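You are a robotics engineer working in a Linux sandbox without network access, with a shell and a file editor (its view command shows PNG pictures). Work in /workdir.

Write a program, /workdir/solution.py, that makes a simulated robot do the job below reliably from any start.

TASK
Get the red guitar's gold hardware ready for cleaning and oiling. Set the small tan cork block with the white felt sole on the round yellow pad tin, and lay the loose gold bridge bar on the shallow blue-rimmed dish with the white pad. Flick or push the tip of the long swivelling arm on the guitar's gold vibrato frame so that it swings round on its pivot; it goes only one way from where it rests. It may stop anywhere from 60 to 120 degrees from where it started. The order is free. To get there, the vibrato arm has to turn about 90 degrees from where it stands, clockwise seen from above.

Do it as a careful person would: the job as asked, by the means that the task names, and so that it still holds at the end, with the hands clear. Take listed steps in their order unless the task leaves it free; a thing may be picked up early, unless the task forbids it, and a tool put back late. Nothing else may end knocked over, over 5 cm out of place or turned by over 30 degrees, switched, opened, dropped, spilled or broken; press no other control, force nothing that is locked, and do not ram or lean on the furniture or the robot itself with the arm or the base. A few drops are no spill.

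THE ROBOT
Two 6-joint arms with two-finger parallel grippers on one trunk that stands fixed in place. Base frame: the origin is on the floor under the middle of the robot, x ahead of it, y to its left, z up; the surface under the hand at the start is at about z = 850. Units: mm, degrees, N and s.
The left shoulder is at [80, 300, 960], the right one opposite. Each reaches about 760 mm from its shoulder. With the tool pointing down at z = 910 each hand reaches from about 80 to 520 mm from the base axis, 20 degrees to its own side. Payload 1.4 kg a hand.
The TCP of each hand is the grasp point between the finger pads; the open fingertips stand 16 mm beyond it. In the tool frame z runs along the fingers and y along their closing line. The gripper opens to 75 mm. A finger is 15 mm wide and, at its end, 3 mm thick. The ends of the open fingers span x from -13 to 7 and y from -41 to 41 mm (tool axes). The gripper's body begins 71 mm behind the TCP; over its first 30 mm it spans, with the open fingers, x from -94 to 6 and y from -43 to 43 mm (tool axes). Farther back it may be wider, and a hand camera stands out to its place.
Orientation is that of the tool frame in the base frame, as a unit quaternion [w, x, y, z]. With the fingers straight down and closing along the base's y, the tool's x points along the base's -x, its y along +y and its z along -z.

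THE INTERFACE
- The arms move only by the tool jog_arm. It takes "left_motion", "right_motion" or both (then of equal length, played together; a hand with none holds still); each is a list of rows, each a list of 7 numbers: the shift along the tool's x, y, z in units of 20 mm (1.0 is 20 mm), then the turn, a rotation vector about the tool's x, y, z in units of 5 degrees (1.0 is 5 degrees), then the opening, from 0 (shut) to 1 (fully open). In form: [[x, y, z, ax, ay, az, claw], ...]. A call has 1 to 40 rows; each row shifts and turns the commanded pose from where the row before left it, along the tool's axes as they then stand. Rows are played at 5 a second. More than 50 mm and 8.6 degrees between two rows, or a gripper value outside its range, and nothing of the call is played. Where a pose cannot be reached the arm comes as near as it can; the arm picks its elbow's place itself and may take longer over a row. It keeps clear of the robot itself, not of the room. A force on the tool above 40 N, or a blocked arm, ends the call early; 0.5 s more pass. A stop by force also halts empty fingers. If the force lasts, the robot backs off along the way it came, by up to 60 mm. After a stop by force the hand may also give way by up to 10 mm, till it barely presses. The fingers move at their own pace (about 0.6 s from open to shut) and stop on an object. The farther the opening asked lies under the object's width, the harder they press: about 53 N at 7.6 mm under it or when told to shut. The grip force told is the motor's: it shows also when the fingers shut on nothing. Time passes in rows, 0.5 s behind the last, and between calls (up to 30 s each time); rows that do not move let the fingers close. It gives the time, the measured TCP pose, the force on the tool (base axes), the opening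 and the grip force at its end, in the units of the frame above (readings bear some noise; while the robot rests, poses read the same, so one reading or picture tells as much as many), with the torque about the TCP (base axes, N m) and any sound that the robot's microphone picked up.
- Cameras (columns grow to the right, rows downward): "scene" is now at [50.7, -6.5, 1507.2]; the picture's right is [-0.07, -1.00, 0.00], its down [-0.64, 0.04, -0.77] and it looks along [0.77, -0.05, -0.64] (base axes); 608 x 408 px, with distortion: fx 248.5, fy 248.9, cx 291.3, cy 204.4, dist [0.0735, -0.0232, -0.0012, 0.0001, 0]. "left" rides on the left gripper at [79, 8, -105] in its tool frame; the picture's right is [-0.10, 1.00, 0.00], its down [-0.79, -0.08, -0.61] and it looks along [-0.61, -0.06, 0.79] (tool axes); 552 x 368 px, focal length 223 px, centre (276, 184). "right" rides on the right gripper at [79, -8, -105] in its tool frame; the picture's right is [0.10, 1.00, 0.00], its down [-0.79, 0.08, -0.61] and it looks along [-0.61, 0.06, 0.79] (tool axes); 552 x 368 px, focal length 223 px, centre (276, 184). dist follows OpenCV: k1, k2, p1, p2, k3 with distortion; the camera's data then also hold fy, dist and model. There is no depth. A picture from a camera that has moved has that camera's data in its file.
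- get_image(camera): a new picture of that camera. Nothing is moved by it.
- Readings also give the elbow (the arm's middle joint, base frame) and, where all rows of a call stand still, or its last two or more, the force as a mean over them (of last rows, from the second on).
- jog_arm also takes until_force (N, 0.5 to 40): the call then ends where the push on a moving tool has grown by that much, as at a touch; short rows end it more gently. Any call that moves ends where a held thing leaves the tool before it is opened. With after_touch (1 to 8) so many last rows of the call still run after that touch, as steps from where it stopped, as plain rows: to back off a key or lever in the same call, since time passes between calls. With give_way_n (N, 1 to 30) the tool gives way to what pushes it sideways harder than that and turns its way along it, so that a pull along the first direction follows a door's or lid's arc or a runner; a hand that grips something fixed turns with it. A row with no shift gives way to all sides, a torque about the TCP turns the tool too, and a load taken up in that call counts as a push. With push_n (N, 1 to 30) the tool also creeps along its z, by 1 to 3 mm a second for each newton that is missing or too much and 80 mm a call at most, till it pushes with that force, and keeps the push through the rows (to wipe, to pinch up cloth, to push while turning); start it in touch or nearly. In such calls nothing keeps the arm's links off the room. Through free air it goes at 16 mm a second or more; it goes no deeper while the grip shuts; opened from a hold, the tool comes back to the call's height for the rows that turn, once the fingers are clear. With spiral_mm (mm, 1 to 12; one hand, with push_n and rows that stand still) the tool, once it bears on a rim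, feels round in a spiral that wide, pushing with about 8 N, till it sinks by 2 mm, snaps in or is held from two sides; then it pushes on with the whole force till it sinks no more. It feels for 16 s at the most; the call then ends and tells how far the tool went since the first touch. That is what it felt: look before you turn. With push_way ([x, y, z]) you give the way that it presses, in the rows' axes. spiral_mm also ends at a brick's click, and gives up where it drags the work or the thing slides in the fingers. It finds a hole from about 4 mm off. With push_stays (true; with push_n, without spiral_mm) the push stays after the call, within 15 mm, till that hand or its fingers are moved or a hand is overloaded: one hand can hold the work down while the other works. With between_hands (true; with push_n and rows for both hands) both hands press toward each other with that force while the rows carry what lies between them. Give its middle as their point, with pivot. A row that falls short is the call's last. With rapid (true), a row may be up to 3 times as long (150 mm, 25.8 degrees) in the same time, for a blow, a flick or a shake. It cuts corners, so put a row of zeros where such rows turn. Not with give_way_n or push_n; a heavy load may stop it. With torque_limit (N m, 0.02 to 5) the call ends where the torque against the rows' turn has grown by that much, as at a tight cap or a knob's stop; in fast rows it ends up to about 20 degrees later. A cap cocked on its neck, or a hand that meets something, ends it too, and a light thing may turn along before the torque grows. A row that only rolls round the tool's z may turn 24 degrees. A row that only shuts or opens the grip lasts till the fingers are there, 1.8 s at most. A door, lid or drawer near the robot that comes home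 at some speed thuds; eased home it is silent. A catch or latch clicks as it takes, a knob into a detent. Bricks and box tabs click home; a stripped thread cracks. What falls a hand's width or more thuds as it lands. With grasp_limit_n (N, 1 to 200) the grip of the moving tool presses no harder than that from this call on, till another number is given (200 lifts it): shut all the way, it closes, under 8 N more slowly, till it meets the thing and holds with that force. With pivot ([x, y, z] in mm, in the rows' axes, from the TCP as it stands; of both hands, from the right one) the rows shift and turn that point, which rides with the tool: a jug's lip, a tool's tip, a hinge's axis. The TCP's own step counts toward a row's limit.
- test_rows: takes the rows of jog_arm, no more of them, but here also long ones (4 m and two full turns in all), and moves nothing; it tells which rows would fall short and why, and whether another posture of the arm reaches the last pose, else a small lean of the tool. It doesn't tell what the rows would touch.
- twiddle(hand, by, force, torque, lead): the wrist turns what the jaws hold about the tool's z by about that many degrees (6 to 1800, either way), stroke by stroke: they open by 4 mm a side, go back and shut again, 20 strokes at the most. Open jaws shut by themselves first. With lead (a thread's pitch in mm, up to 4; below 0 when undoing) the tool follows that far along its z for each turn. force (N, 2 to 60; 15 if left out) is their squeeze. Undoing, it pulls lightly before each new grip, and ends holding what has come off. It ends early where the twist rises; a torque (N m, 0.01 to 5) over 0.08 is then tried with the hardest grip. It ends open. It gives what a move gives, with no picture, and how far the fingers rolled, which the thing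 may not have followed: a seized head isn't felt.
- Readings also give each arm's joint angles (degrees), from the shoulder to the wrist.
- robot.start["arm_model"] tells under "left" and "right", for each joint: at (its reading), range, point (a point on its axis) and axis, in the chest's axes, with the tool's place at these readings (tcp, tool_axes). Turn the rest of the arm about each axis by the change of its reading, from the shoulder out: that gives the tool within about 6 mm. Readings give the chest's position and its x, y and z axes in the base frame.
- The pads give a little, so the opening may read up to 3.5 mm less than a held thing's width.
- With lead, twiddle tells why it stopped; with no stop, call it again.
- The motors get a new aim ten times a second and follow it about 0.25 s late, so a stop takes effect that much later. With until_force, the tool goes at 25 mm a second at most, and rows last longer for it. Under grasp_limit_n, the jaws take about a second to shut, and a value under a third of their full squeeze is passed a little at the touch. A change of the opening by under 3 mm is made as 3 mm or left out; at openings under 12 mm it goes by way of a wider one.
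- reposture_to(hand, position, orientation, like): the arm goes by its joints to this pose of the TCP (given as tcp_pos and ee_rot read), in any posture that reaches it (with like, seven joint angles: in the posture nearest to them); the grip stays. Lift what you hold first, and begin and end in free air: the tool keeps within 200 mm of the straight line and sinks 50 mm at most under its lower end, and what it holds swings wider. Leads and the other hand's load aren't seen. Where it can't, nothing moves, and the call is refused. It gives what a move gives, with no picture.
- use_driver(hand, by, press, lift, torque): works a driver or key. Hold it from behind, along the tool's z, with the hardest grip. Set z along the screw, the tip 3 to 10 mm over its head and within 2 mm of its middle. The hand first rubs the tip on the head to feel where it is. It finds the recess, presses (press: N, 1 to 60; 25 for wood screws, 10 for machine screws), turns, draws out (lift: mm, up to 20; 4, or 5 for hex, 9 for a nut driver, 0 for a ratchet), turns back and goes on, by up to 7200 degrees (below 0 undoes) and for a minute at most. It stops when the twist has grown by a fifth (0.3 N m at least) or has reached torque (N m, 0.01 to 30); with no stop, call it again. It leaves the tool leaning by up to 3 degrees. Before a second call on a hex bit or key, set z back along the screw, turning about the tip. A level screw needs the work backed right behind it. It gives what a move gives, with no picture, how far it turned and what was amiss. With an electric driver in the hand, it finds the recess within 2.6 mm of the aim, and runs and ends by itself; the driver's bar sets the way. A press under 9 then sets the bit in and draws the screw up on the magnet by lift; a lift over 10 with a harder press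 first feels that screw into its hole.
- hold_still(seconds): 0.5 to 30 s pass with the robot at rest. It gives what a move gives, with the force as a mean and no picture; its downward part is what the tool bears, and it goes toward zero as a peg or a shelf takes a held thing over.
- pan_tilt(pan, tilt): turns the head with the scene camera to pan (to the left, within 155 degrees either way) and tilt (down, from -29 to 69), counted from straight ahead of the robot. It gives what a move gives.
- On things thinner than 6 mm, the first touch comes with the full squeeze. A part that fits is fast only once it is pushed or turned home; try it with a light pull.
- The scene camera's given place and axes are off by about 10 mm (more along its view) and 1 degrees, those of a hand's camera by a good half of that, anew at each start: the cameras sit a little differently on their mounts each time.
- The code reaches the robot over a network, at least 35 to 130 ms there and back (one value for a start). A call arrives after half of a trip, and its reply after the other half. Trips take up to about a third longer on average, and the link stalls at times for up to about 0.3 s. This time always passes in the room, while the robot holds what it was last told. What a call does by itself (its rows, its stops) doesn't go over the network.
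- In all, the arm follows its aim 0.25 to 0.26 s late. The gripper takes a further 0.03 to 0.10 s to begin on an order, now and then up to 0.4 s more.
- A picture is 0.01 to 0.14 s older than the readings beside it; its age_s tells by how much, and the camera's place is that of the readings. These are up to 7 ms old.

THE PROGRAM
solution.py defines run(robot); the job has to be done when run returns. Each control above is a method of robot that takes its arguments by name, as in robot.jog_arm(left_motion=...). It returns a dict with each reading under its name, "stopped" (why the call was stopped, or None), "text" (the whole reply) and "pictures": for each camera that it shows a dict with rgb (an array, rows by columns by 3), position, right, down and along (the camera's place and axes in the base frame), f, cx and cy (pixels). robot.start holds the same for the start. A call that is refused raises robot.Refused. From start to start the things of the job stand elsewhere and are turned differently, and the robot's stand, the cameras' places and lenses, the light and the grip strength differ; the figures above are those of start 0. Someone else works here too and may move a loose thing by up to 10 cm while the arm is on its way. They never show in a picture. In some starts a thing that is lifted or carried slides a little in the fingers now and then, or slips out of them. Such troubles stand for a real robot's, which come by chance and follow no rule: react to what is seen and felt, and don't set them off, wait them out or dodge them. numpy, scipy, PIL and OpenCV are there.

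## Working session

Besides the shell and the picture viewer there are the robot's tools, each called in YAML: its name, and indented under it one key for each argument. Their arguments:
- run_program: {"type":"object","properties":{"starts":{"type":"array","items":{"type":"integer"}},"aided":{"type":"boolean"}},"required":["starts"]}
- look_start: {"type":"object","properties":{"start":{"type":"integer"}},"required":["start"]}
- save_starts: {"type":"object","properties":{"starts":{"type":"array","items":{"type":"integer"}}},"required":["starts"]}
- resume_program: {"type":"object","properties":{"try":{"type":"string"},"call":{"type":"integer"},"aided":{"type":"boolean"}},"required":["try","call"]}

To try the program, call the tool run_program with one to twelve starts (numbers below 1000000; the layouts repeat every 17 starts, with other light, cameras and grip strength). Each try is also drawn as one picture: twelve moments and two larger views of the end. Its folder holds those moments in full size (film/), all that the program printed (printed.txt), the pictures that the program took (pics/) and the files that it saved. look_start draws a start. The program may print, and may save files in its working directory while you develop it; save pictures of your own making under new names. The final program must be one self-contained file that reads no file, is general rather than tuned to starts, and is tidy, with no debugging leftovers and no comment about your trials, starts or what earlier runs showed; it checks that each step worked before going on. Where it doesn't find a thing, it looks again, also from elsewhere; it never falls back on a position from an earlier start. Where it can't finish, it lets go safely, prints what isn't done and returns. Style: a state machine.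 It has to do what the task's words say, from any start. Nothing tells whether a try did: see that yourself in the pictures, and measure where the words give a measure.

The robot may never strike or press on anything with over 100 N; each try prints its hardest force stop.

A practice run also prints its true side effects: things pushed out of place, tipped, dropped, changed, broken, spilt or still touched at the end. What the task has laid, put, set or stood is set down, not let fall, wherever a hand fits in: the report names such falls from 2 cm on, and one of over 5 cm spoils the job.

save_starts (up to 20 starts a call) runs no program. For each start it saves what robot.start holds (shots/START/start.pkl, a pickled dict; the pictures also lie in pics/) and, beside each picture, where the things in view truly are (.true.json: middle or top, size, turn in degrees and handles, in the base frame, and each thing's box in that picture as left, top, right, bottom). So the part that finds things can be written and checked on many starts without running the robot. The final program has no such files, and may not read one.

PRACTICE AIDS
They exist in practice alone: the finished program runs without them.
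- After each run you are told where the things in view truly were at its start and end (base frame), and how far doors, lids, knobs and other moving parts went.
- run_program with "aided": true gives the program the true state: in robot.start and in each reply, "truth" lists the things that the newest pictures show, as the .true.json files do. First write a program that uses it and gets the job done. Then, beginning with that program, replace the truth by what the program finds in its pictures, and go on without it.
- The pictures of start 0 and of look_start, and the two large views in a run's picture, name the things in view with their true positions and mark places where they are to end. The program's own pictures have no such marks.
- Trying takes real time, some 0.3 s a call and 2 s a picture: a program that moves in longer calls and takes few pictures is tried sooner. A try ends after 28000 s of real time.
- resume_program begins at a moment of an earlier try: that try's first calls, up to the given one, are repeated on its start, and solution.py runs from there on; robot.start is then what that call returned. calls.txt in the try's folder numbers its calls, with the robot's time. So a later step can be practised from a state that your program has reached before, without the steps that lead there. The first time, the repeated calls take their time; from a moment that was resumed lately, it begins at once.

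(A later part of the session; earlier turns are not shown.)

```bash
cd /workdir; sed -n 1,480p solution.py
```

```text
"""Set the cork block on the pad tin, lay the bridge bar on the dish, swing the vibrato arm.

The arms' readings are some degrees off, so the program first calibrates both arms and all
cameras against each other from a few pictures. It then finds each thing by fitting its
shape to the pictures, and a state machine picks, places, pushes and checks.

Units are mm and degrees. A pose is a 4x4 matrix in the base frame.
"""
import itertools
from collections import Counter
from dataclasses import dataclass
from enum import Enum
from functools import cached_property

import cv2
import numpy as np
from scipy.spatial.transform import Rotation

HANDS = ("left", "right")
SIDE = {"left": 1.0, "right": -1.0}
TABLE_Z = 850.0
TRAVEL_Z = TABLE_Z + 100.0
UP = np.array([0.0, 0.0, 1.0])


# ---------------------------------------------------------------------------- poses

def shift(x=0.0, y=0.0, z=0.0):
    pose = np.eye(4)
    pose[:3, 3] = x, y, z
    return pose


def turn(axis, angle):
    """Rotation about the x (0), y (1) or z (2) axis."""
    i, j = (axis + 1) % 3, (axis + 2) % 3
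    c, s = np.cos(np.radians(angle)), np.sin(np.radians(angle))
    pose = np.eye(4)
    pose[i, i], pose[i, j], pose[j, i], pose[j, j] = c, -s, s, c
    return pose


def pose_from(step):
    """The pose of a shift and a rotation vector, six numbers."""
    pose = shift(*step[:3])
    pose[:3, :3] = Rotation.from_rotvec(np.radians(step[3:])).as_matrix()
    return pose


def step_between(a, b):
    """Shift and rotation vector that lead from pose a to pose b, in the axes of a."""
    step = np.linalg.solve(a, b)
    return np.r_[step[:3, 3], np.degrees(Rotation.from_matrix(step[:3, :3]).as_rotvec())]


def apply(pose, points):
    return np.asarray(points, float) @ pose[:3, :3].T + pose[:3, 3]


def gap(a, b):
    """The level distance between two poses."""
    return np.linalg.norm((a - b)[:2, 3])


def heading(vector):
    return np.degrees(np.arctan2(vector[1], vector[0]))


def wrap(angle):
    return (angle + 180.0) % 360.0 - 180.0


def ramp(value, low, high):
    return np.clip((value - low) / (high - low), 0.0, 1.0)


def box(xs, ys, zs):
    return np.array(list(itertools.product(xs, ys, zs)), float)


# ---------------------------------------------------------------------------- arm geometry
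# Joints: swivel, shoulder, elbow (0 is straight), wrist pitch, wrist yaw, roll.

UPPER_ARM, FOREARM, WRIST_LINK, SHOULDER_LINK = 264.0, 252.3, 74.0, 20.0
TOOL_OFFSET = shift(43.7, 0.0, 166.6)
JOINT_AXES = (2, 1, 1, 1, 2, 0)
JOINT_LINKS = (SHOULDER_LINK, UPPER_ARM, FOREARM, WRIST_LINK, 0.0, 0.0)
JOINT_LOW = np.array([-100.0, -170.0, 7.0, -70.0, -80.0, -114.0])
JOINT_HIGH = np.array([100.0, 20.0, 150.0, 98.0, 80.0, 114.0])
FINGERTIP = 16.0
FULL_OPENING = 75.0


def arm_base(hand):
    return np.array([60.0, 300.0 * SIDE[hand], 960.0])


def joint_frames(hand, joints):
    """The frame of each joint, then the tool's pose."""
    frames, frame = [], shift(*arm_base(hand))
    for axis, link, angle in zip(JOINT_AXES, JOINT_LINKS, joints):
        frame = frame @ turn(axis, angle)
        frames.append(frame)
        frame = frame @ shift(link)
    return frames + [frame @ turn(1, 90.0) @ TOOL_OFFSET]


def forward(hand, joints):
    return joint_frames(hand, joints)[-1]


def inverse(hand, pose):
    """Joints for a tool pose; the elbow comes out straight where it is beyond reach."""
    wrist = apply(pose, -TOOL_OFFSET[:3, 3]) - arm_base(hand)
    swivel = heading(wrist)
    x_axis, _, z_axis = (turn(2, -swivel) @ pose)[:3, :3].T
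    pitch = np.arctan2(-z_axis[2], z_axis[0])
    unrolled = np.array([-np.sin(pitch), 0.0, -np.cos(pitch)])
    roll = np.arctan2(x_axis @ np.cross(z_axis, unrolled), x_axis @ unrolled)
    out = np.hypot(wrist[0], wrist[1]) - SHOULDER_LINK - WRIST_LINK * np.cos(pitch)
    up = wrist[2] + WRIST_LINK * np.sin(pitch)
    cosine = (out ** 2 + up ** 2 - UPPER_ARM ** 2 - FOREARM ** 2) / (2 * UPPER_ARM * FOREARM)
    elbow = np.arccos(np.clip(cosine, -1.0, 1.0))
    shoulder = -np.arctan2(up, out) - np.arctan2(FOREARM * np.sin(elbow),
                                                 UPPER_ARM + FOREARM * np.cos(elbow))
    yaw = np.arcsin(np.clip(z_axis[1], -1.0, 1.0))
    return np.r_[swivel, np.degrees([shoulder, elbow, pitch - shoulder - elbow, yaw, roll])]


def joint_margin(joints):
    """Degrees left to the nearest joint limit."""
    return min((joints - JOINT_LOW).min(), (JOINT_HIGH - joints).min())


def aimed(position, direction, pitch, roll=0.0):
    """A tool pose that points along a compass direction, pitched down from the level."""
    return shift(*position) @ turn(2, direction) @ turn(1, pitch + 90.0) @ turn(2, roll)


def gripper_hulls(opening):
    """Convex parts that enclose the gripper, in the tool frame."""
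    hulls = [box((-94, 8), (-50, 50), (-115, -68))]
    for side in (-1.0, 1.0):
        inner = opening / 2
        hulls.append(np.r_[box((-5, 7), (inner, inner + 3), (FINGERTIP,)),
                           box((-80, 7), (inner, inner + 24), (-72, -52))] * (1, side, 1))
    return hulls


# ---------------------------------------------------------------------------- pictures

@dataclass
class Tints:
    """A picture's colours against its plain grey, with some allowance for overexposure."""
    red: np.ndarray     # log of red over green
    yellow: np.ndarray  # log of green over blue
    bright: np.ndarray  # log of green
    warmth: np.ndarray  # saturation toward orange
    hue: np.ndarray     # of warm colours: 0 is red brown, 0.25 tan and 0.7 yellow
    patch: np.ndarray   # a square of pixels that spans about 20 mm at the working distance


class View:
    """One picture. Its pose is the corrected one, set by the calibration."""

    def __init__(self, camera, picture, opening=None):
        self.camera, self.opening = camera, opening
        self.rgb = np.ascontiguousarray(picture["rgb"][..., :3], np.uint8)
        self.shape = self.rgb.shape[:2]
        self.focal = np.array([picture["f"], picture.get("fy") or picture["f"]], float)
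        self.centre = np.array([picture["cx"], picture["cy"]], float) - 0.5
        dist = picture.get("dist")
        self.dist = np.zeros(5) if dist is None else np.array(dist, float)
        axes = np.array([picture["right"], picture["down"], picture["along"]], float).T
        self.told = shift(*picture["position"])
        self.told[:3, :3] = Rotation.from_matrix(axes).as_matrix()
        self.pose = self.told
        self.joints = self.tool = None
        self.play = np.zeros(6)
        self.clear = np.ones(self.shape, bool)

    @cached_property
    def tints(self):
        levels = np.log(cv2.GaussianBlur(self.rgb.astype(np.float32), (0, 0), 0.6) + 10.0)
        tints = np.dstack([-np.diff(levels, axis=2), levels[..., 1]])
        plain = (self.clear & (np.abs(tints[..., :2]).max(2) < 0.3)
                 & (self.rgb.min(2) > 60) & (self.rgb.max(2) < 250))
        grey = np.median(tints[plain], axis=0) if plain.any() else np.float32([0.0, 0.0, 5.0])
        red, yellow, bright = np.moveaxis(tints - grey, 2, 0)
        red_glare, glare, _ = np.moveaxis(ramp(levels, np.log(225.0), np.log(255.0)), 2, 0)
        warmth = yellow + 0.5 * red
        hue = (yellow - red) / np.maximum(warmth, 0.2)
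        return Tints(red, yellow, bright + 0.5 * glare, warmth,
                     hue - 0.5 * red_glare * np.clip(hue - 0.25, 0.0, 0.8),
                     np.ones((31, 31) if self.camera in HANDS else (7, 7), np.uint8))

    def score(self, look):
        """How much each pixel has a look, from 0 to 1; NaN where it is hidden."""
        return np.where(self.clear, look(self.tints), np.nan).astype(np.float32)

    def project(self, points):
        """Pixels of points in the base frame; those behind the camera land far outside."""
        local = (np.asarray(points, float) - self.pose[:3, 3]) @ self.pose[:3, :3]
        flat = np.clip(local[..., :2] / np.maximum(local[..., 2:], 1e-3), -8.0, 8.0)
        if self.dist.any():
            x, y = flat[..., 0], flat[..., 1]
            k1, k2, p1, p2, k3 = self.dist
            r2 = np.minimum(x * x + y * y, 2.5)
            gain = 1 + r2 * (k1 + r2 * (k2 + r2 * k3))
            flat = np.stack([x * gain + 2 * p1 * x * y + p2 * (r2 + 2 * x * x),
                             y * gain + 2 * p2 * x * y + p1 * (r2 + 2 * y * y)], -1)
        return flat * self.focal + self.centre

    def rays(self, pixels):
        """Undistorted image-plane coordinates of pixels."""
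        matrix = np.eye(3)
        matrix[[0, 1], [0, 1]], matrix[:2, 2] = self.focal, self.centre
        return cv2.undistortPoints(pixels.reshape(-1, 1, 2), matrix, self.dist).reshape(-1, 2)

    def covered_by(self, hulls, margin):
        """The pixels that convex bodies cover, with a margin."""
        covered = np.zeros(self.shape, np.uint8)
        for hull in hulls:
            corners = cv2.convexHull(self.project(hull).round().astype(np.int32))
            cv2.fillConvexPoly(covered, corners, 1)
            cv2.polylines(covered, [corners], True, 1, 2 * margin)
        return covered > 0

    def outline(self, hull, count):
        """Evenly spread pixels on the outline of a convex body, and the outward normals."""
        corners = cv2.convexHull(self.project(hull).astype(np.float32))[:, 0]
        sides = np.concatenate([corners[1:], corners[:1]]) - corners
        lengths = np.hypot(sides[:, 0], sides[:, 1]) + 1e-6
        ends = np.cumsum(lengths)
        along = (np.arange(count) + 0.5) / count * ends[-1]
        side = np.searchsorted(ends, along)
        way = sides[side] / lengths[side, None]
        return (corners[side] + way * (along - ends[side] + lengths[side])[:, None],
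                way[:, ::-1] * (1.0, -1.0))


def sample(image, pixels):
    """An image's values at pixels (rows by columns by 2); NaN outside of it."""
    return cv2.remap(image, pixels.astype(np.float32), None, cv2.INTER_LINEAR,
                     borderMode=cv2.BORDER_CONSTANT, borderValue=np.nan)


def edge_contrast(view, score, parts, pose, width=1.0):
    """How much higher a score is just inside a shape's outlines than just outside of them.

    A part is a convex hull and a number of probes, negative for a hole. There is one value
    for each probe, NaN where it is hidden.
    """
    probes = [view.outline(apply(pose, hull), abs(count)) for hull, count in parts]
    pixels = np.concatenate([at for at, _ in probes])
    normals = np.concatenate([out * np.sign(count) for (_, out), (_, count) in zip(probes, parts)])
    offsets = width * np.array([-2.0, -0.8, 0.8, 2.0])[:, None, None]
    values = sample(score, pixels + offsets * normals)
    return (values[0] + values[1] - values[2] - values[3]) / 2


def climb(merit, start, steps, widths=(3.0, 1.6, 1.0, 1.0, 1.0)):
    """Maximise merit(values, probe width) by a pattern search with halving steps."""
    best, moves = np.array(start, float), np.diag(np.array(steps, float))
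    moves = moves[np.flatnonzero(steps)]
    moves = np.concatenate([moves, [a + sign * b for a, b in itertools.combinations(moves, 2)
                                    for sign in (1, -1)] or moves[:0]])
    for width in widths:
        value = merit(best, width)
        for _ in range(12):
            before = value
            for move in np.concatenate([moves, -moves]):
                tried = merit(best + move, width)
                if tried > value:
                    best, value = best + move, tried
            if value == before:
                break
        moves = moves / 2
    return best


FINGER_ENDS = [(np.r_[box((-4.0, 6.5), (37.5, 40.0), (15.0,)),
                      box((-21.0, 5.7), (37.5, 44.8), (-6.0,))] * (1, side, 1), 60)
               for side in (-1.0, 1.0)]


def find_fingers(views, tool):
    """The shift, in the tool's axes, at which the open fingers show in a hand's pictures.

    In the mean of the pictures only the gripper stays sharp. The tool is that of the first one.
    """
    greys = [cv2.cvtColor(view.rgb, cv2.COLOR_RGB2GRAY).astype(np.float32) for view in views]
    darkness = -np.log(np.array(greys) + 10.0).mean(0)
    camera_axes = tool[:3, :3].T @ views[0].pose[:3, :3]

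    def merit(offset, width):
        fingers = tool @ shift(*camera_axes @ offset)
        return np.nansum(np.tanh(edge_contrast(views[0], darkness, FINGER_ENDS, fingers, width)))

    grid = box(range(-24, 25, 3), range(-24, 25, 3), range(-48, 49, 8))
    guesses = sorted(grid, key=lambda guess: merit(guess, 3.0))[-4:]
    offsets = [climb(merit, guess, (2.0, 2.0, 4.0)) for guess in guesses]
    return camera_axes @ max(offsets, key=lambda offset: merit(offset, 1.0))


# ---------------------------------------------------------------------------- calibration

class Calibration:
    """How arms and cameras differ from their readings, found by bundle adjustment.

    The errors of each camera are six joint offsets, four joint compliances under gravity,
    the tool's shift in the home pose, and the mount's shift and turn. Each picture adds a
    little play in the joints.
    """

    OFFSETS, SAG, HOME, MOUNT = slice(0, 6), slice(6, 10), slice(10, 13), slice(13, 19)
    MEAN = np.r_[np.zeros(6), 0.15, 0.4, 1.1, 0.2, np.zeros(9)]
    HAND_SPREAD = np.r_[[0.6] * 3, [2.5] * 3, 0.06, 0.15, 0.3, 0.1, [2.5] * 3, [0.8] * 3, [0.5] * 3]
    HEAD_SPREAD = np.r_[[1.0] * 13, 7.0, 7.0, 12.0, [0.8] * 3]
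    PLAY_SPREAD = np.array([0.15, 0.06, 0.06, 0.08, 0.08, 0.08])
    CAMERAS = HANDS + ("scene",)

    def __init__(self, start):
        self.mount, self.home = {"scene": np.eye(4)}, {}
        for hand in HANDS:
            tool = read_pose(start, hand)
            self.mount[hand] = np.linalg.solve(tool, View(hand, start["pictures"][hand]).told)
            self.home[hand] = inverse(hand, tool)
        self.expected = {camera: self.MEAN.copy() for camera in self.CAMERAS}
        self.errors = {camera: self.MEAN.copy() for camera in self.CAMERAS}
        self.views, self.features, self.links = [], [], []

    def sight_fingers(self, views):
        """Set a hand camera's place from where its views show the open fingers."""
        hand = views[0].camera
        offset = find_fingers(views, views[0].pose @ np.linalg.inv(self.mount[hand]))
        for errors in (self.expected, self.errors):
            errors[hand][self.MOUNT][:3] = -offset

    def _deflected(self, hand, joints, errors, play=0.0):
        """The tool's pose by the read joints, and with their offsets, sag and play."""
        frames = joint_frames(hand, joints)
        places = [frame[:3, 3] for frame in frames]
        masses = [(1.0, (places[1] + places[2]) / 2), (1.0, (places[2] + places[3]) / 2),
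                  (1.2, apply(frames[-1], (-44.0, 0.0, -150.0)))]
        bent = joints + errors[self.OFFSETS] + play
        for j, compliance in enumerate(errors[self.SAG], 1):
            lever = sum(mass * (place - places[j]) for mass, place in masses[min(j - 1, 2):])
            axis = frames[j][:3, JOINT_AXES[j]]
            bent[j] += compliance * (lever[0] * axis[1] - lever[1] * axis[0]) / 300.0
        return frames[-1], forward(hand, bent)

    def _correction(self, hand, joints, errors, play=0.0):
        """What turns a read pose into the true one."""
        read_home, bent_home = self._deflected(hand, self.home[hand], errors)
        read, bent = self._deflected(hand, joints, errors, play)
        anchor = shift(*(read_home - bent_home)[:3, 3] + errors[self.HOME])
        return anchor @ bent @ np.linalg.inv(read)

    def true_of(self, hand, read):
        return self._correction(hand, inverse(hand, read), self.errors[hand]) @ read

    def reading_of(self, hand, pose):
        read = pose
        for _ in range(3):
            correction = self._correction(hand, inverse(hand, read), self.errors[hand])
            read = np.linalg.solve(correction, pose)
        return read

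    def _camera_pose(self, view, errors):
        mount = self.mount[view.camera]
        pose = view.told @ np.linalg.solve(mount, pose_from(errors[self.MOUNT]) @ mount)
        if view.camera in HANDS:
            pose = self._correction(view.camera, view.joints, errors, view.play) @ pose
        return pose

    def correct(self, view):
        """Give a view its true pose, and mask the gripper in it."""
        errors, mount = self.errors[view.camera], self.mount[view.camera]
        if view.camera in HANDS:
            view.joints = inverse(view.camera, view.told @ np.linalg.inv(mount))
        view.pose = self._camera_pose(view, errors)
        if view.camera in HANDS:
            view.tool = view.pose @ np.linalg.inv(pose_from(errors[self.MOUNT]) @ mount)
            hulls = [apply(view.tool, hull) for hull in gripper_hulls(view.opening)]
            view.clear = ~view.covered_by(hulls, 2)
        return view

    def add(self, view):
        """Match a view's features with those of the views added before."""
        grey = cv2.resize(cv2.cvtColor(view.rgb, cv2.COLOR_RGB2GRAY), None, fx=2, fy=2,
                          interpolation=cv2.INTER_CUBIC)
        mask = cv2.erode(view.clear.astype(np.uint8), np.ones((11, 11), np.uint8))
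        sift = cv2.SIFT_create(2500, contrastThreshold=0.02)
        keys, marks = sift.detectAndCompute(grey, cv2.resize(mask, grey.shape[::-1]))
        if len(keys) < 20:
            return
        rays = view.rays((np.array([key.pt for key in keys]) - 0.75) / 2)
        marks = np.sqrt(marks / marks.sum(1, keepdims=True))
        for index, (other_rays, other_marks) in enumerate(self.features):
            likeness = marks @ other_marks.T
            partner = likeness.argmax(1)
            second, best = np.partition(likeness, -2, 1)[:, -2:].T
            mutual = likeness.argmax(0)[partner] == np.arange(len(partner))
            own = np.flatnonzero(mutual & (1 - best < 0.6 * (1 - second)))
            if len(own) < 10:
                continue
            _, agree = cv2.findEssentialMat(rays[own], other_rays[partner[own]], np.eye(3),
                                            cv2.RANSAC, 0.999, 1.0 / view.focal[0])
            if agree is not None and agree.sum() >= 10:
                self.links += [((len(self.views), k), (index, partner[k]))
                               for k in own[agree.ravel() > 0]]
        self.views.append(view)
        self.features.append((rays, marks))

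    def _sightings(self):
        """Point number, view number and ray of each sighting of a matched feature."""
        parent = {}

        def root(node):
            while parent.setdefault(node, node) != node:
                node = parent[node]
            return node

        for a, b in self.links:
            parent[root(a)] = root(b)
        groups = {}
        for node in parent:
            groups.setdefault(root(node), []).append(node)
        tracks = [g for g in groups.values() if len({v for v, _ in g}) == len(g)]
        table = np.array([(p, v, *self.features[v][0][k])
                          for p, track in enumerate(tracks) for v, k in track]).reshape(-1, 4)
        return table[:, 0].astype(int), table[:, 1].astype(int), table[:, 2:]

    def _triangulate(self, point, seen_in, ray):
        poses = np.array([view.pose for view in self.views])[seen_in]
        way = np.einsum("nij,nj->ni", poses[:, :3, :3], np.c_[ray, np.ones(len(ray))])
        way /= np.linalg.norm(way, axis=1, keepdims=True)
        across = np.eye(3) - way[:, :, None] * way[:, None, :]
        normal = np.tile(1e-9 * np.eye(3), (point.max() + 1, 1, 1))
        target = np.zeros((len(normal), 3, 1))
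        np.add.at(normal, point, across)
        np.add.at(target, point, across @ poses[:, :3, 3:])
        return np.linalg.solve(normal, target)[..., 0]

    def _pose_slopes(self):
        """How each view's pose changes with the cameras' errors and with its play."""
        count, size = len(self.views), len(self.MEAN)
        by_errors = np.zeros((count, 6, len(self.CAMERAS), size))
        by_play = np.zeros((count, 6, count, 6))
        for i, view in enumerate(self.views):
            errors = self.errors[view.camera]
            by_errors[i, :, self.CAMERAS.index(view.camera)] = np.array(
                [step_between(view.pose, self._camera_pose(view, errors + nudge))
                 for nudge in 1e-3 * np.eye(size)]).T / 1e-3
            if view.camera in HANDS:
                for j, frame in enumerate(joint_frames(view.camera, view.joints)[:6]):
                    axis = frame[:3, JOINT_AXES[j]]
                    swing = np.radians(np.cross(axis, (view.pose - frame)[:3, 3]))
                    by_play[i, :, i, j] = (np.array([swing, axis]) @ view.pose[:3, :3]).ravel()
        return np.c_[by_errors.reshape(6 * count, -1), by_play.reshape(6 * count, -1)]

    def _improve(self, sightings, points, slopes, tolerance):
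        """One Gauss-Newton step; returns the moved points and each sighting's miss in pixels."""
        point, seen_in, ray = sightings
        count = len(self.views)
        poses = np.array([view.pose for view in self.views])[seen_in]
        focal = np.array([view.focal[0] for view in self.views])[seen_in, None]
        local = np.einsum("ni,nij->nj", points[point] - poses[:, :3, 3], poses[:, :3, :3])
        depth = np.maximum(local[:, 2:], 30.0)
        miss = (local[:, :2] / depth - ray) * focal
        size = np.where(local[:, 2] > 30.0, np.linalg.norm(miss, axis=1), np.inf)
        weight = (1 / (1 + (size / tolerance) ** 2) / max(tolerance, 0.7) ** 2)[:, None, None]
        by_local = np.concatenate([np.tile(np.eye(2), (len(ray), 1, 1)),
                                   -(local[:, :2] / depth)[..., None]], 2) * (focal / depth)[..., None]
        by_point = by_local @ poses[:, :3, :3].transpose(0, 2, 1)
        by_pose = np.concatenate([-by_local, np.radians(np.cross(by_local, local[:, None]))], 2)
        pose_t, point_t = weight * by_pose.transpose(0, 2, 1), weight * by_point.transpose(0, 2, 1)

        pose_block, pose_pull = np.zeros((count, count, 6, 6)), np.zeros((count, 6, 1))
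```

```bash
cd /workdir; sed -n 481,960p solution.py
```

```text
        point_block = np.tile(1e-5 * np.eye(3), (len(points), 1, 1))
        point_pull, coupling = np.zeros((len(points), 3, 1)), np.zeros((len(points), count, 6, 3))
        np.add.at(pose_block, (seen_in, seen_in), pose_t @ by_pose)
        np.add.at(pose_pull, seen_in, pose_t @ miss[..., None])
        np.add.at(point_block, point, point_t @ by_point)
        np.add.at(point_pull, point, point_t @ miss[..., None])
        coupling[point, seen_in] = pose_t @ by_point
        coupling = coupling.reshape(len(points), 6 * count, 3)
        point_inverse = np.linalg.inv(point_block)
        relayed = coupling @ point_inverse
        normal = (pose_block.transpose(0, 2, 1, 3).reshape(6 * count, -1)
                  - np.tensordot(relayed, coupling, ((0, 2), (0, 2))))
        pull = pose_pull.ravel() - (relayed @ point_pull).sum(0).ravel()

        offset = np.concatenate([self.errors[name] - self.expected[name] for name in self.CAMERAS]
                                + [view.play for view in self.views])
        spread = np.concatenate(
            [self.HAND_SPREAD, self.HAND_SPREAD, self.HEAD_SPREAD]
            + [self.PLAY_SPREAD * max(1.0, np.linalg.norm(view.play / self.PLAY_SPREAD) / 3)
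               for view in self.views])
        change = -np.linalg.solve(slopes.T @ normal @ slopes + np.diag(spread ** -2),
                                  slopes.T @ pull + offset / spread ** 2)
        for camera, errors in zip(self.CAMERAS, np.split(change[:-6 * count], 3)):
            self.errors[camera] += errors
        for view, play in zip(self.views, np.split(change[-6 * count:], count)):
            view.play = view.play + play
            view.pose = self._camera_pose(view, self.errors[view.camera])
        moved = point_inverse @ (point_pull + (slopes @ change @ coupling)[..., None])
        return points - np.clip(moved[..., 0], -100.0, 100.0), size

    def solve(self):
        """Adjust to all views; returns how many features each of them agrees on."""
        sightings = self._sightings()
        if len(sightings[0]) < 50:
            return np.zeros(len(self.views))
        for tolerance in (12.0, 6.0, 3.0, 1.5, 0.8, 0.6):
            points, slopes = self._triangulate(*sightings), self._pose_slopes()
            for _ in range(10):
                points, miss = self._improve(sightings, points, slopes, tolerance)
        for view in self.views:
            self.correct(view)
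        return np.bincount(sightings[1], miss < 1.0, len(self.views))


def read_pose(reply, hand):
    w, x, y, z = reply[hand + "_ee_rot"]
    pose = shift(*reply[hand + "_tcp_pos"])
    pose[:3, :3] = Rotation.from_quat([x, y, z, w]).as_matrix()
    return pose


# ---------------------------------------------------------------------------- arms

class Arm:
    """Moves one arm between true poses."""

    LAG = np.array([0.2, 0.65, 0.45, 0.45, 0.3, 0.4])   # how far friction holds each joint back
    MOST_LEAD = np.array([1.2, 1.5, 1.2, 1.5, 3.0, 1.0])

    def __init__(self, robot, hand, calibration):
        self.robot, self.hand, self.calibration = robot, hand, calibration
        self.reply = robot.start
        self.command = read_pose(robot.start, hand)
        self.opening = FULL_OPENING

    @property
    def reading(self):
        return read_pose(self.reply, self.hand)

    @property
    def pose(self):
        return self.calibration.true_of(self.hand, self.reading)

    @property
    def width(self):
        return self.reply[self.hand + "_gripper_width"]

    def read_joints(self, pose):
        """The joints as they read at a true pose."""
        return inverse(self.hand, self.calibration.reading_of(self.hand, pose))

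    def margin(self, pose):
        """Degrees to the nearest joint limit, for the true joints and the read ones."""
        return min(joint_margin(inverse(self.hand, pose)), joint_margin(self.read_joints(pose)))

    def _play(self, commands):
        """Play one row for each commanded pose; False if the arm was stopped on the way."""
        for first in range(0, len(commands), 40):
            poses = [self.command] + commands[first:first + 40]
            rows = [(step_between(a, b) / [20, 20, 20, 5, 5, 5]).tolist()
                    + [self.opening / FULL_OPENING] for a, b in zip(poses, poses[1:])]
            self.reply = self.robot.jog_arm(**{self.hand + "_motion": rows})
            if self.reply["stopped"] or "out of reach" in self.reply["text"]:
                self.command = self.reading
                return False
            self.command = poses[-1]
        return True

    def _commands(self, path):
        """Commanded joints for a path of read joints; each joint is led by its lag."""
        lead = inverse(self.hand, self.command) - path[0]
        most = np.clip(np.abs(lead), self.LAG, self.MOST_LEAD)
        low, high = np.where(lead < 0, -most, -self.LAG), np.where(lead > 0, most, self.LAG)
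        commands = [path[0] + lead]
        for before, joints in zip(path, path[1:]):
            lead = np.clip(lead + 4.0 * (joints - before), low, high)
            commands.append(np.clip(joints + lead, JOINT_LOW, JOINT_HIGH))
        return np.array(commands)

    def move(self, *poses, stride=40.0):
        """Pass through poses by the joints, at most stride mm a row.

        The straighter the elbow, the slower it is moved: the hand would swing otherwise,
        and the readings would not show it.
        """
        corners = [inverse(self.hand, self.reading)] + [
            np.clip(self.read_joints(pose), JOINT_LOW, JOINT_HIGH) for pose in poses]
        path = self._commands(np.concatenate(
            [np.linspace(a, b, 8, endpoint=False) for a, b in zip(corners, corners[1:])]
            + [corners[-1:]]))
        tools = [forward(self.hand, joints) for joints in path]
        steps = np.array([step_between(a, b) for a, b in zip(tools, tools[1:])])
        true_tools = [self.calibration.true_of(self.hand, tool) for tool in tools]
        elbow = np.minimum(path[:, 2], [inverse(self.hand, tool)[2] for tool in true_tools])
        rows = np.max([np.linalg.norm(steps[:, :3], axis=1) / stride,
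                       np.linalg.norm(steps[:, 3:], axis=1) / 7.5,
                       np.abs(np.diff(600.0 / np.maximum(elbow, 10.0)))], axis=0)
        clock = np.r_[0.0, np.cumsum(rows + 1e-6)]
        ticks = np.linspace(0.0, clock[-1], int(np.ceil(clock[-1])) + 1)[1:]
        joints = np.array([np.interp(ticks, clock, column) for column in path.T]).T
        return self._play([forward(self.hand, q) for q in joints])

    def travel(self, pose):
        """Go to a pose in free air, keeping the TCP high on the way."""
        way = []
        if gap(pose, self.pose) > 60.0:
            for joints in np.linspace(inverse(self.hand, self.pose), inverse(self.hand, pose), 6)[1:-1]:
                tcp = forward(self.hand, joints)[:3, 3]
                reach = np.linalg.norm((tcp - arm_base(self.hand))[:2])
                joints[1] -= np.degrees(max(0.0, TRAVEL_Z - tcp[2]) / reach)
                way.append(forward(self.hand, joints))
        return self.move(*way, pose)

    def miss(self, pose):
        return np.linalg.norm((pose - self.pose)[:3, 3])

    def settle(self, pose, tolerance=2.0, tries=4, stride=8.0):
        """Move to a pose until the tool is close to it; returns the rest in mm.

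        The tolerance eases with each try, since small corrections tend to overshoot.
        """
        for attempt in range(tries):
            if self.miss(pose) < tolerance + 0.4 * attempt or not self.move(pose, stride=stride):
                break
        return self.miss(pose)

    def grip(self, opening):
        """Open or shut the fingers and wait for them, with the arm at ease where it is."""
        self.opening = opening
        at_ease = self.reading @ pose_from(0.3 * step_between(self.reading, self.command))
        return self._play([at_ease] * 3)

    def look(self):
        picture = self.robot.get_image(camera=self.hand)["pictures"][self.hand]
        return self.calibration.correct(View(self.hand, picture, self.width))


# ---------------------------------------------------------------------------- finding things
# A look takes a picture's Tints and scores each pixel from 0 to 1.

def looks_cork(t):
    return ramp(t.warmth, 0.08, 0.3) * ramp(t.hue, -0.02, 0.12) * ramp(t.hue, 0.58, 0.42)


def looks_brass(t):
    return ramp(t.warmth, 0.06, 0.18) * ramp(t.hue, -0.05, 0.1)


def looks_glaring_brass(t):
    """Brass together with the streaks of glare that touch it."""
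    brass, streak = looks_brass(t), cv2.morphologyEx(t.bright, cv2.MORPH_TOPHAT, t.patch)
    glare = ramp(streak, 0.1, 0.3) * ramp(t.bright, 0.1, 0.35)
    return np.maximum(brass, glare * cv2.dilate(cv2.blur(brass, (3, 3)), t.patch))


def looks_yellow(t):
    return ramp(t.yellow - t.red, 0.2, 0.42)


def looks_blue(t):
    darker = cv2.dilate(t.bright, t.patch) - t.bright
    return ramp(t.warmth, -0.01, -0.13) * ramp(darker, 0.05, 0.4)


def looks_red(t):
    return ramp(t.red - t.yellow, 0.3, 0.7)


def disc(radius, *heights):
    angles = np.radians(np.arange(0, 360, 15))
    return np.array([(radius * np.cos(a), radius * np.sin(a), z) for z in heights for a in angles])


@dataclass(frozen=True, eq=False)
class Kind:
    """A thing's size and looks. Its frame lies under its middle, with x along its length."""
    name: str
    size: tuple
    looks: list
    parts: list         # what shows these looks, see edge_contrast
    pinch: float = 0.0  # height of the fingertips over its foot when it is gripped

    @property
    def round(self):
        return self.size[0] == self.size[1]

    @property
    def hull(self):
        length, width, height = self.size
        if self.round:
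            return disc(length / 2, 0.0, height)
        return box((-length / 2, length / 2), (-width / 2, width / 2), (0.0, height))


BLOCK = Kind("cork block", (60.0, 36.0, 28.0), [looks_cork],
             [(box((-28.5, 28.5), (-16.8, 16.8), (4.5, 24.5)), 60)], pinch=8.0)
BAR = Kind("bridge bar", (84.0, 12.0, 14.0), [looks_brass, looks_glaring_brass],
           [(box((-41.5, 41.5), (-6.0, 6.0), (0.0, 11.0)), 60)], pinch=1.5)
TIN = Kind("pad tin", (63.0, 63.0, 11.5), [looks_yellow], [(disc(28.5, 11.0), 48)])
DISH = Kind("dish", (79.0, 79.0, 11.5), [looks_blue],
            [(disc(39.5, 0.0, 11.5), 36), (disc(36.5, 11.0), -36)])
KINDS = (BLOCK, TIN, BAR, DISH)
PLACES = {BAR: DISH, BLOCK: TIN}


@dataclass
class Fit:
    pose: np.ndarray
    contrast: float     # mean over the visible outline
    visible: float      # share of the outline that shows

    @property
    def merit(self):
        return self.contrast * self.visible ** 0.5


def upright(values):
    x, y, z, yaw = values
    return shift(x, y, z) @ turn(2, yaw)


def fit_shape(parts, scored_views, pose, steps):
    """Fit a shape to pairs of view and score, from a pose on, by steps in x, y, z and yaw."""
    def contrasts(values, width):
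        moved = pose @ upright(values)
        return np.array([edge_contrast(view, score, parts, moved, width)
                         for view, score in scored_views])

    best = climb(lambda values, width: np.nansum(contrasts(values, width)), np.zeros(4), steps)
    found = contrasts(best, 1.3)
    seen = np.isfinite(found)
    return Fit(pose @ upright(best), np.nansum(found) / max(seen.sum(), 1), seen.mean(1).max())


def candidates(parts, view, score, region, foot, level, yaws, cell=2.0):
    """Likely poses of a shape whose frame is at height foot in a region, the best few first.

    The shape's plan is matched to the picture as it falls on the plane at height level.
    """
    (x0, x1), (y0, y1) = region
    half = int(max(np.linalg.norm(hull[:, :2], axis=1).max() for hull, _ in parts) / cell) + 6
    xs, ys = np.meshgrid(np.arange(x0 - half * cell, x1 + half * cell, cell),
                         np.arange(y0 - half * cell, y1 + half * cell, cell))
    flat = np.nan_to_num(sample(score, view.project(np.dstack([xs, ys, np.full(xs.shape, level)]))))
    poses = []
    for yaw in yaws:
        plan = np.zeros((2 * half + 1, 2 * half + 1), np.float32)
        for hull, probes in parts:
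            corners = (apply(turn(2, yaw), hull)[:, :2] / cell + half).round().astype(np.int32)
            cv2.fillConvexPoly(plan, cv2.convexHull(corners), float(probes > 0))
        kernel = plan - cv2.GaussianBlur(plan, (0, 0), 2.5)
        match = cv2.filter2D(flat, -1, kernel)[half:-half, half:-half].copy()
        for _ in range(6):
            row, column = np.unravel_index(match.argmax(), match.shape)
            poses.append(upright((x0 + column * cell, y0 + row * cell, foot, yaw)))
            cv2.circle(match, (int(column), int(row)), int(16 / cell), -np.inf, -1)
    return poses


def best_fit(parts, scored_views, poses, steps):
    """Refine the most promising poses and return the best fit."""
    def promise(pose):
        return sum(np.nansum(edge_contrast(*scored, parts, pose, 1.8)) for scored in scored_views)

    poses = sorted(poses, key=promise, reverse=True)[:6]
    return max((fit_shape(parts, scored_views, pose, steps) for pose in poses),
               key=lambda fit: fit.merit)


def find_thing(kind, view, region, foot, hidden=()):
    """The best fit of a thing that stands at height foot in a region; hidden hulls are ignored."""
    yaws, steps = ((0,), (3, 3, 0, 0)) if kind.round else (range(0, 180, 10), (3, 3, 0, 4))
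    fits = []
    for look in kind.looks:
        score = view.score(look)
        score[view.covered_by(hidden, 1)] = np.nan
        poses = candidates(kind.parts, view, score, region, foot, foot + 0.7 * kind.size[2], yaws)
        fits.append(best_fit(kind.parts, [(view, score)], poses, steps))
    return max(fits, key=lambda fit: fit.merit)


# The vibrato's frame lies on the pivot, level with the top of the arm, with x toward the
# guitar's tail. The swing is the arm's turn from its rest, clockwise seen from above.

def looks_gold(t):
    return (ramp(t.red - t.yellow, 0.6, 0.15) * ramp(t.bright, -1.2, 0.2)
            * ramp(t.yellow + 0.4 * np.maximum(t.bright, 0.0), -0.02, 0.1))


def strip(ends, *heights):
    """A flat body with round ends, each given as (x, y, radius)."""
    return np.concatenate([disc(radius, *heights)[::2] + (x, y, 0.0) for x, y, radius in ends])


def roller(x, z, radius, *ends):
    return disc(radius, *ends)[::2, [0, 2, 1]] + (x, 0.0, z)


VIBRATO_HEIGHT = 90.0
VIBRATO_FRAME = ([(box((47.5, 112.0), (-74.0, 11.0), (-41.0, -37.5)), 48),
                  (roller(24.0, -27.0, 4.6, -58.0, -10.0), 20),
                  (roller(-20.0, -28.5, 4.0, -58.0, 0.0), 20)]
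                 + [(strip([(66.0, y, 6.0), (90.0, y, 6.0)], -39.0), -16)
                    for y in (-60.5, -41.4, -22.3, -3.2)])
ARM_SPINE = [(0.0, 0.0, 9.0), (12.0, -18.0, 7.0), (30.0, -32.5, 5.5), (49.0, -40.5, 5.0),
             (72.0, -43.5, 4.2), (106.5, -45.5, 4.0)]
VIBRATO_ARM = [(strip(ends, -4.0, 0.0), 16) for ends in zip(ARM_SPINE, ARM_SPINE[1:])]


def vibrato_parts(swing):
    return VIBRATO_FRAME + [(apply(turn(2, -swing), hull), probes) for hull, probes in VIBRATO_ARM]


def arm_tip(vibrato, swing):
    return apply(vibrato @ turn(2, -swing), (*ARM_SPINE[-1][:2], -1.0))


def find_vibrato(view, region, swing):
    """The best fit of the vibrato in a region."""
    score, top = view.score(looks_gold), TABLE_Z + VIBRATO_HEIGHT
    poses = candidates(VIBRATO_FRAME, view, score - view.score(looks_red) / 2, region, top,
                       top - 38.0, range(0, 360, 6), cell=2.5)
    return best_fit(vibrato_parts(swing), [(view, score)], poses, (3, 3, 0, 2))


def refit_vibrato(views, vibrato, swing):
    """The best fit of the vibrato to close views, from a rough pose."""
    scored = [(view, view.score(looks_gold)) for view in views]
    nudges = box(range(-16, 17, 4), range(-16, 17, 4), range(-8, 9, 4))
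    return best_fit(vibrato_parts(swing), scored, [shift(*nudge) @ vibrato for nudge in nudges],
                    (2, 2, 2, 1))


def measure_swing(views, vibrato):
    """The swing at which the arm shows best in some views, and its contrast there.

    The frame is aligned to each view first, so that the joints' play does not read as swing.
    """
    swings, contrasts = np.arange(-4.0, 134.0), []
    for view in views:
        score = view.score(looks_gold)
        frame = fit_shape(VIBRATO_FRAME, [(view, score)], vibrato, (1.5, 1.5, 1.5, 0)).pose
        contrasts.append([edge_contrast(view, score, VIBRATO_ARM[1:], frame @ turn(2, -swing))
                          for swing in swings])
    merit = np.nan_to_num(contrasts).mean((0, 2))
    return swings[merit.argmax()], merit.max()


# ---------------------------------------------------------------------------- planning

HOVER, CARRY = 55.0, 30.0       # heights over the grasp for looking and for carrying
CLEARANCE = 10.0                # between each open finger and the thing
PUSH_OPENING = 4.0              # less than lets the vibrato arm's tip in
CAMERA_FOOT = box((80, 100), (-22, 22), (-135, -105))


@dataclass
class Transfer:
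    """How one hand takes a thing and where it puts it down."""
    hand: str
    grip: np.ndarray    # the tool in the thing's frame
    span: float         # the thing's width between the fingers
    goal: np.ndarray

    @property
    def opening(self):
        return min(self.span + 2 * CLEARANCE, FULL_OPENING)


def grips(kind):
    """Ways to hold a thing, as (awkwardness, span, tool pose in its frame), the best first."""
    length, width, height = kind.size
    ways = [(0.0, width, 0), (0.0, width, 180)]
    if length < FULL_OPENING - 10:
        ways += [(2.0, length, 90), (2.0, length, 270)]
    found = []
    for (cost, span, facing), skew, tilt, lean in itertools.product(
            ways, (0, -8, 8), range(0, 41, 5), (0, -5, 5)):
        tool = aimed((0, 0, 0), facing + skew, 90 - tilt) @ turn(0, lean)
        lowest = apply(tool, box((-5, 7), (-span / 2, span / 2), (FINGERTIP,)))[:, 2].min()
        x, y, _ = apply(tool, (1.0, 0.0, FINGERTIP - (height - kind.pinch) / 2))
        found.append((cost + (tilt / 25) ** 2 + (lean / 3) ** 2 + (skew / 6) ** 2, span,
                      shift(-x, -y, kind.pinch - lowest) @ tool))
    return sorted(found, key=lambda entry: entry[0])


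def strain(arm, pose):
    """The cost of working at a pose and just above it; infinite beyond the arm's limits."""
    above = shift(z=CARRY) @ pose
    joints = np.array([inverse(arm.hand, pose), inverse(arm.hand, above)])
    if joint_margin(joints) < 4.0 or joints[:, 2].min() < 22.0:
        return np.inf
    read = arm.read_joints(above)
    elbow = min(*joints[:, 2], read[2], 50.0)
    return ((50.0 - elbow) / 20.0) ** 2 if joint_margin(read) > 2.0 else np.inf


def crowding(tool, span, others):
    """The cost of open fingers or the hand's camera meeting one of the other things."""
    inner, outer = span / 2, span / 2 + CLEARANCE + 8.0
    fingers = box((-13, -3, 7), (-outer, -inner, inner, outer), (FINGERTIP,))
    points = apply(tool, np.r_[fingers, CAMERA_FOOT])
    cost = 0.0
    for size, pose in others:
        x, y, z = np.abs(apply(np.linalg.inv(pose), points)).T
        inside = (np.hypot(x, y) < size[0] / 2 + 2 if size[0] == size[1]
                  else (x < size[0] / 2 + 2) & (y < size[1] / 2 + 2))
        cost += 4.0 * (inside & (z < size[2] + 4)).any()
    return cost


def carry_path(hand, start, end, level):
    """Tool poses at one level along which a thing stays upright between two places."""
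    def twist(pose):
        return wrap(heading(pose[:3, 1]) - 90.0 - heading(pose[:3, 3] - arm_base(hand)))

    poses = []
    for share in np.linspace(0.0, 1.0, 7):
        pose = start.copy()
        pose[:2, 3] += share * (end - start)[:2, 3]
        pose[2, 3] = level
        wanted = (1 - share) * twist(start) + share * twist(end)
        pose[:3, :3] = turn(2, wanted - twist(pose))[:3, :3] @ pose[:3, :3]
        poses.append(pose)
    return poses


def plan_goal(arm, grip, span, start, place, others, most_cost=np.inf):
    """The easiest pose at a place for a thing that an arm holds at start, or None, and its cost."""
    best, roll = None, inverse(arm.hand, start)[5]
    beside_place = [(size, at) for size, at in others if gap(at, shift(*place)) > 1.0]
    for yaw in range(0, 360, 15):
        goal = upright((*place, yaw))
        end = goal @ grip
        cost = strain(arm, end)
        if cost >= most_cost:
            continue
        cost += crowding(end, span, beside_place)
        cost += 0.2 * ((inverse(arm.hand, end)[5] - roll) / 90.0) ** 2
        if cost < most_cost and all(arm.margin(step) > 1.0 for step in carry_path(
                arm.hand, start, end, TABLE_Z + CARRY + grip[2, 3])):
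            best, most_cost = goal, cost
    return best, most_cost


def plan_transfer(arms, kind, pose, place, others):
    """The easiest way for one of the arms to bring a thing to a place, or None."""
    best, least = None, np.inf
    for (awkwardness, span, grip), arm in itertools.product(grips(kind), arms):
        if awkwardness >= least:
```

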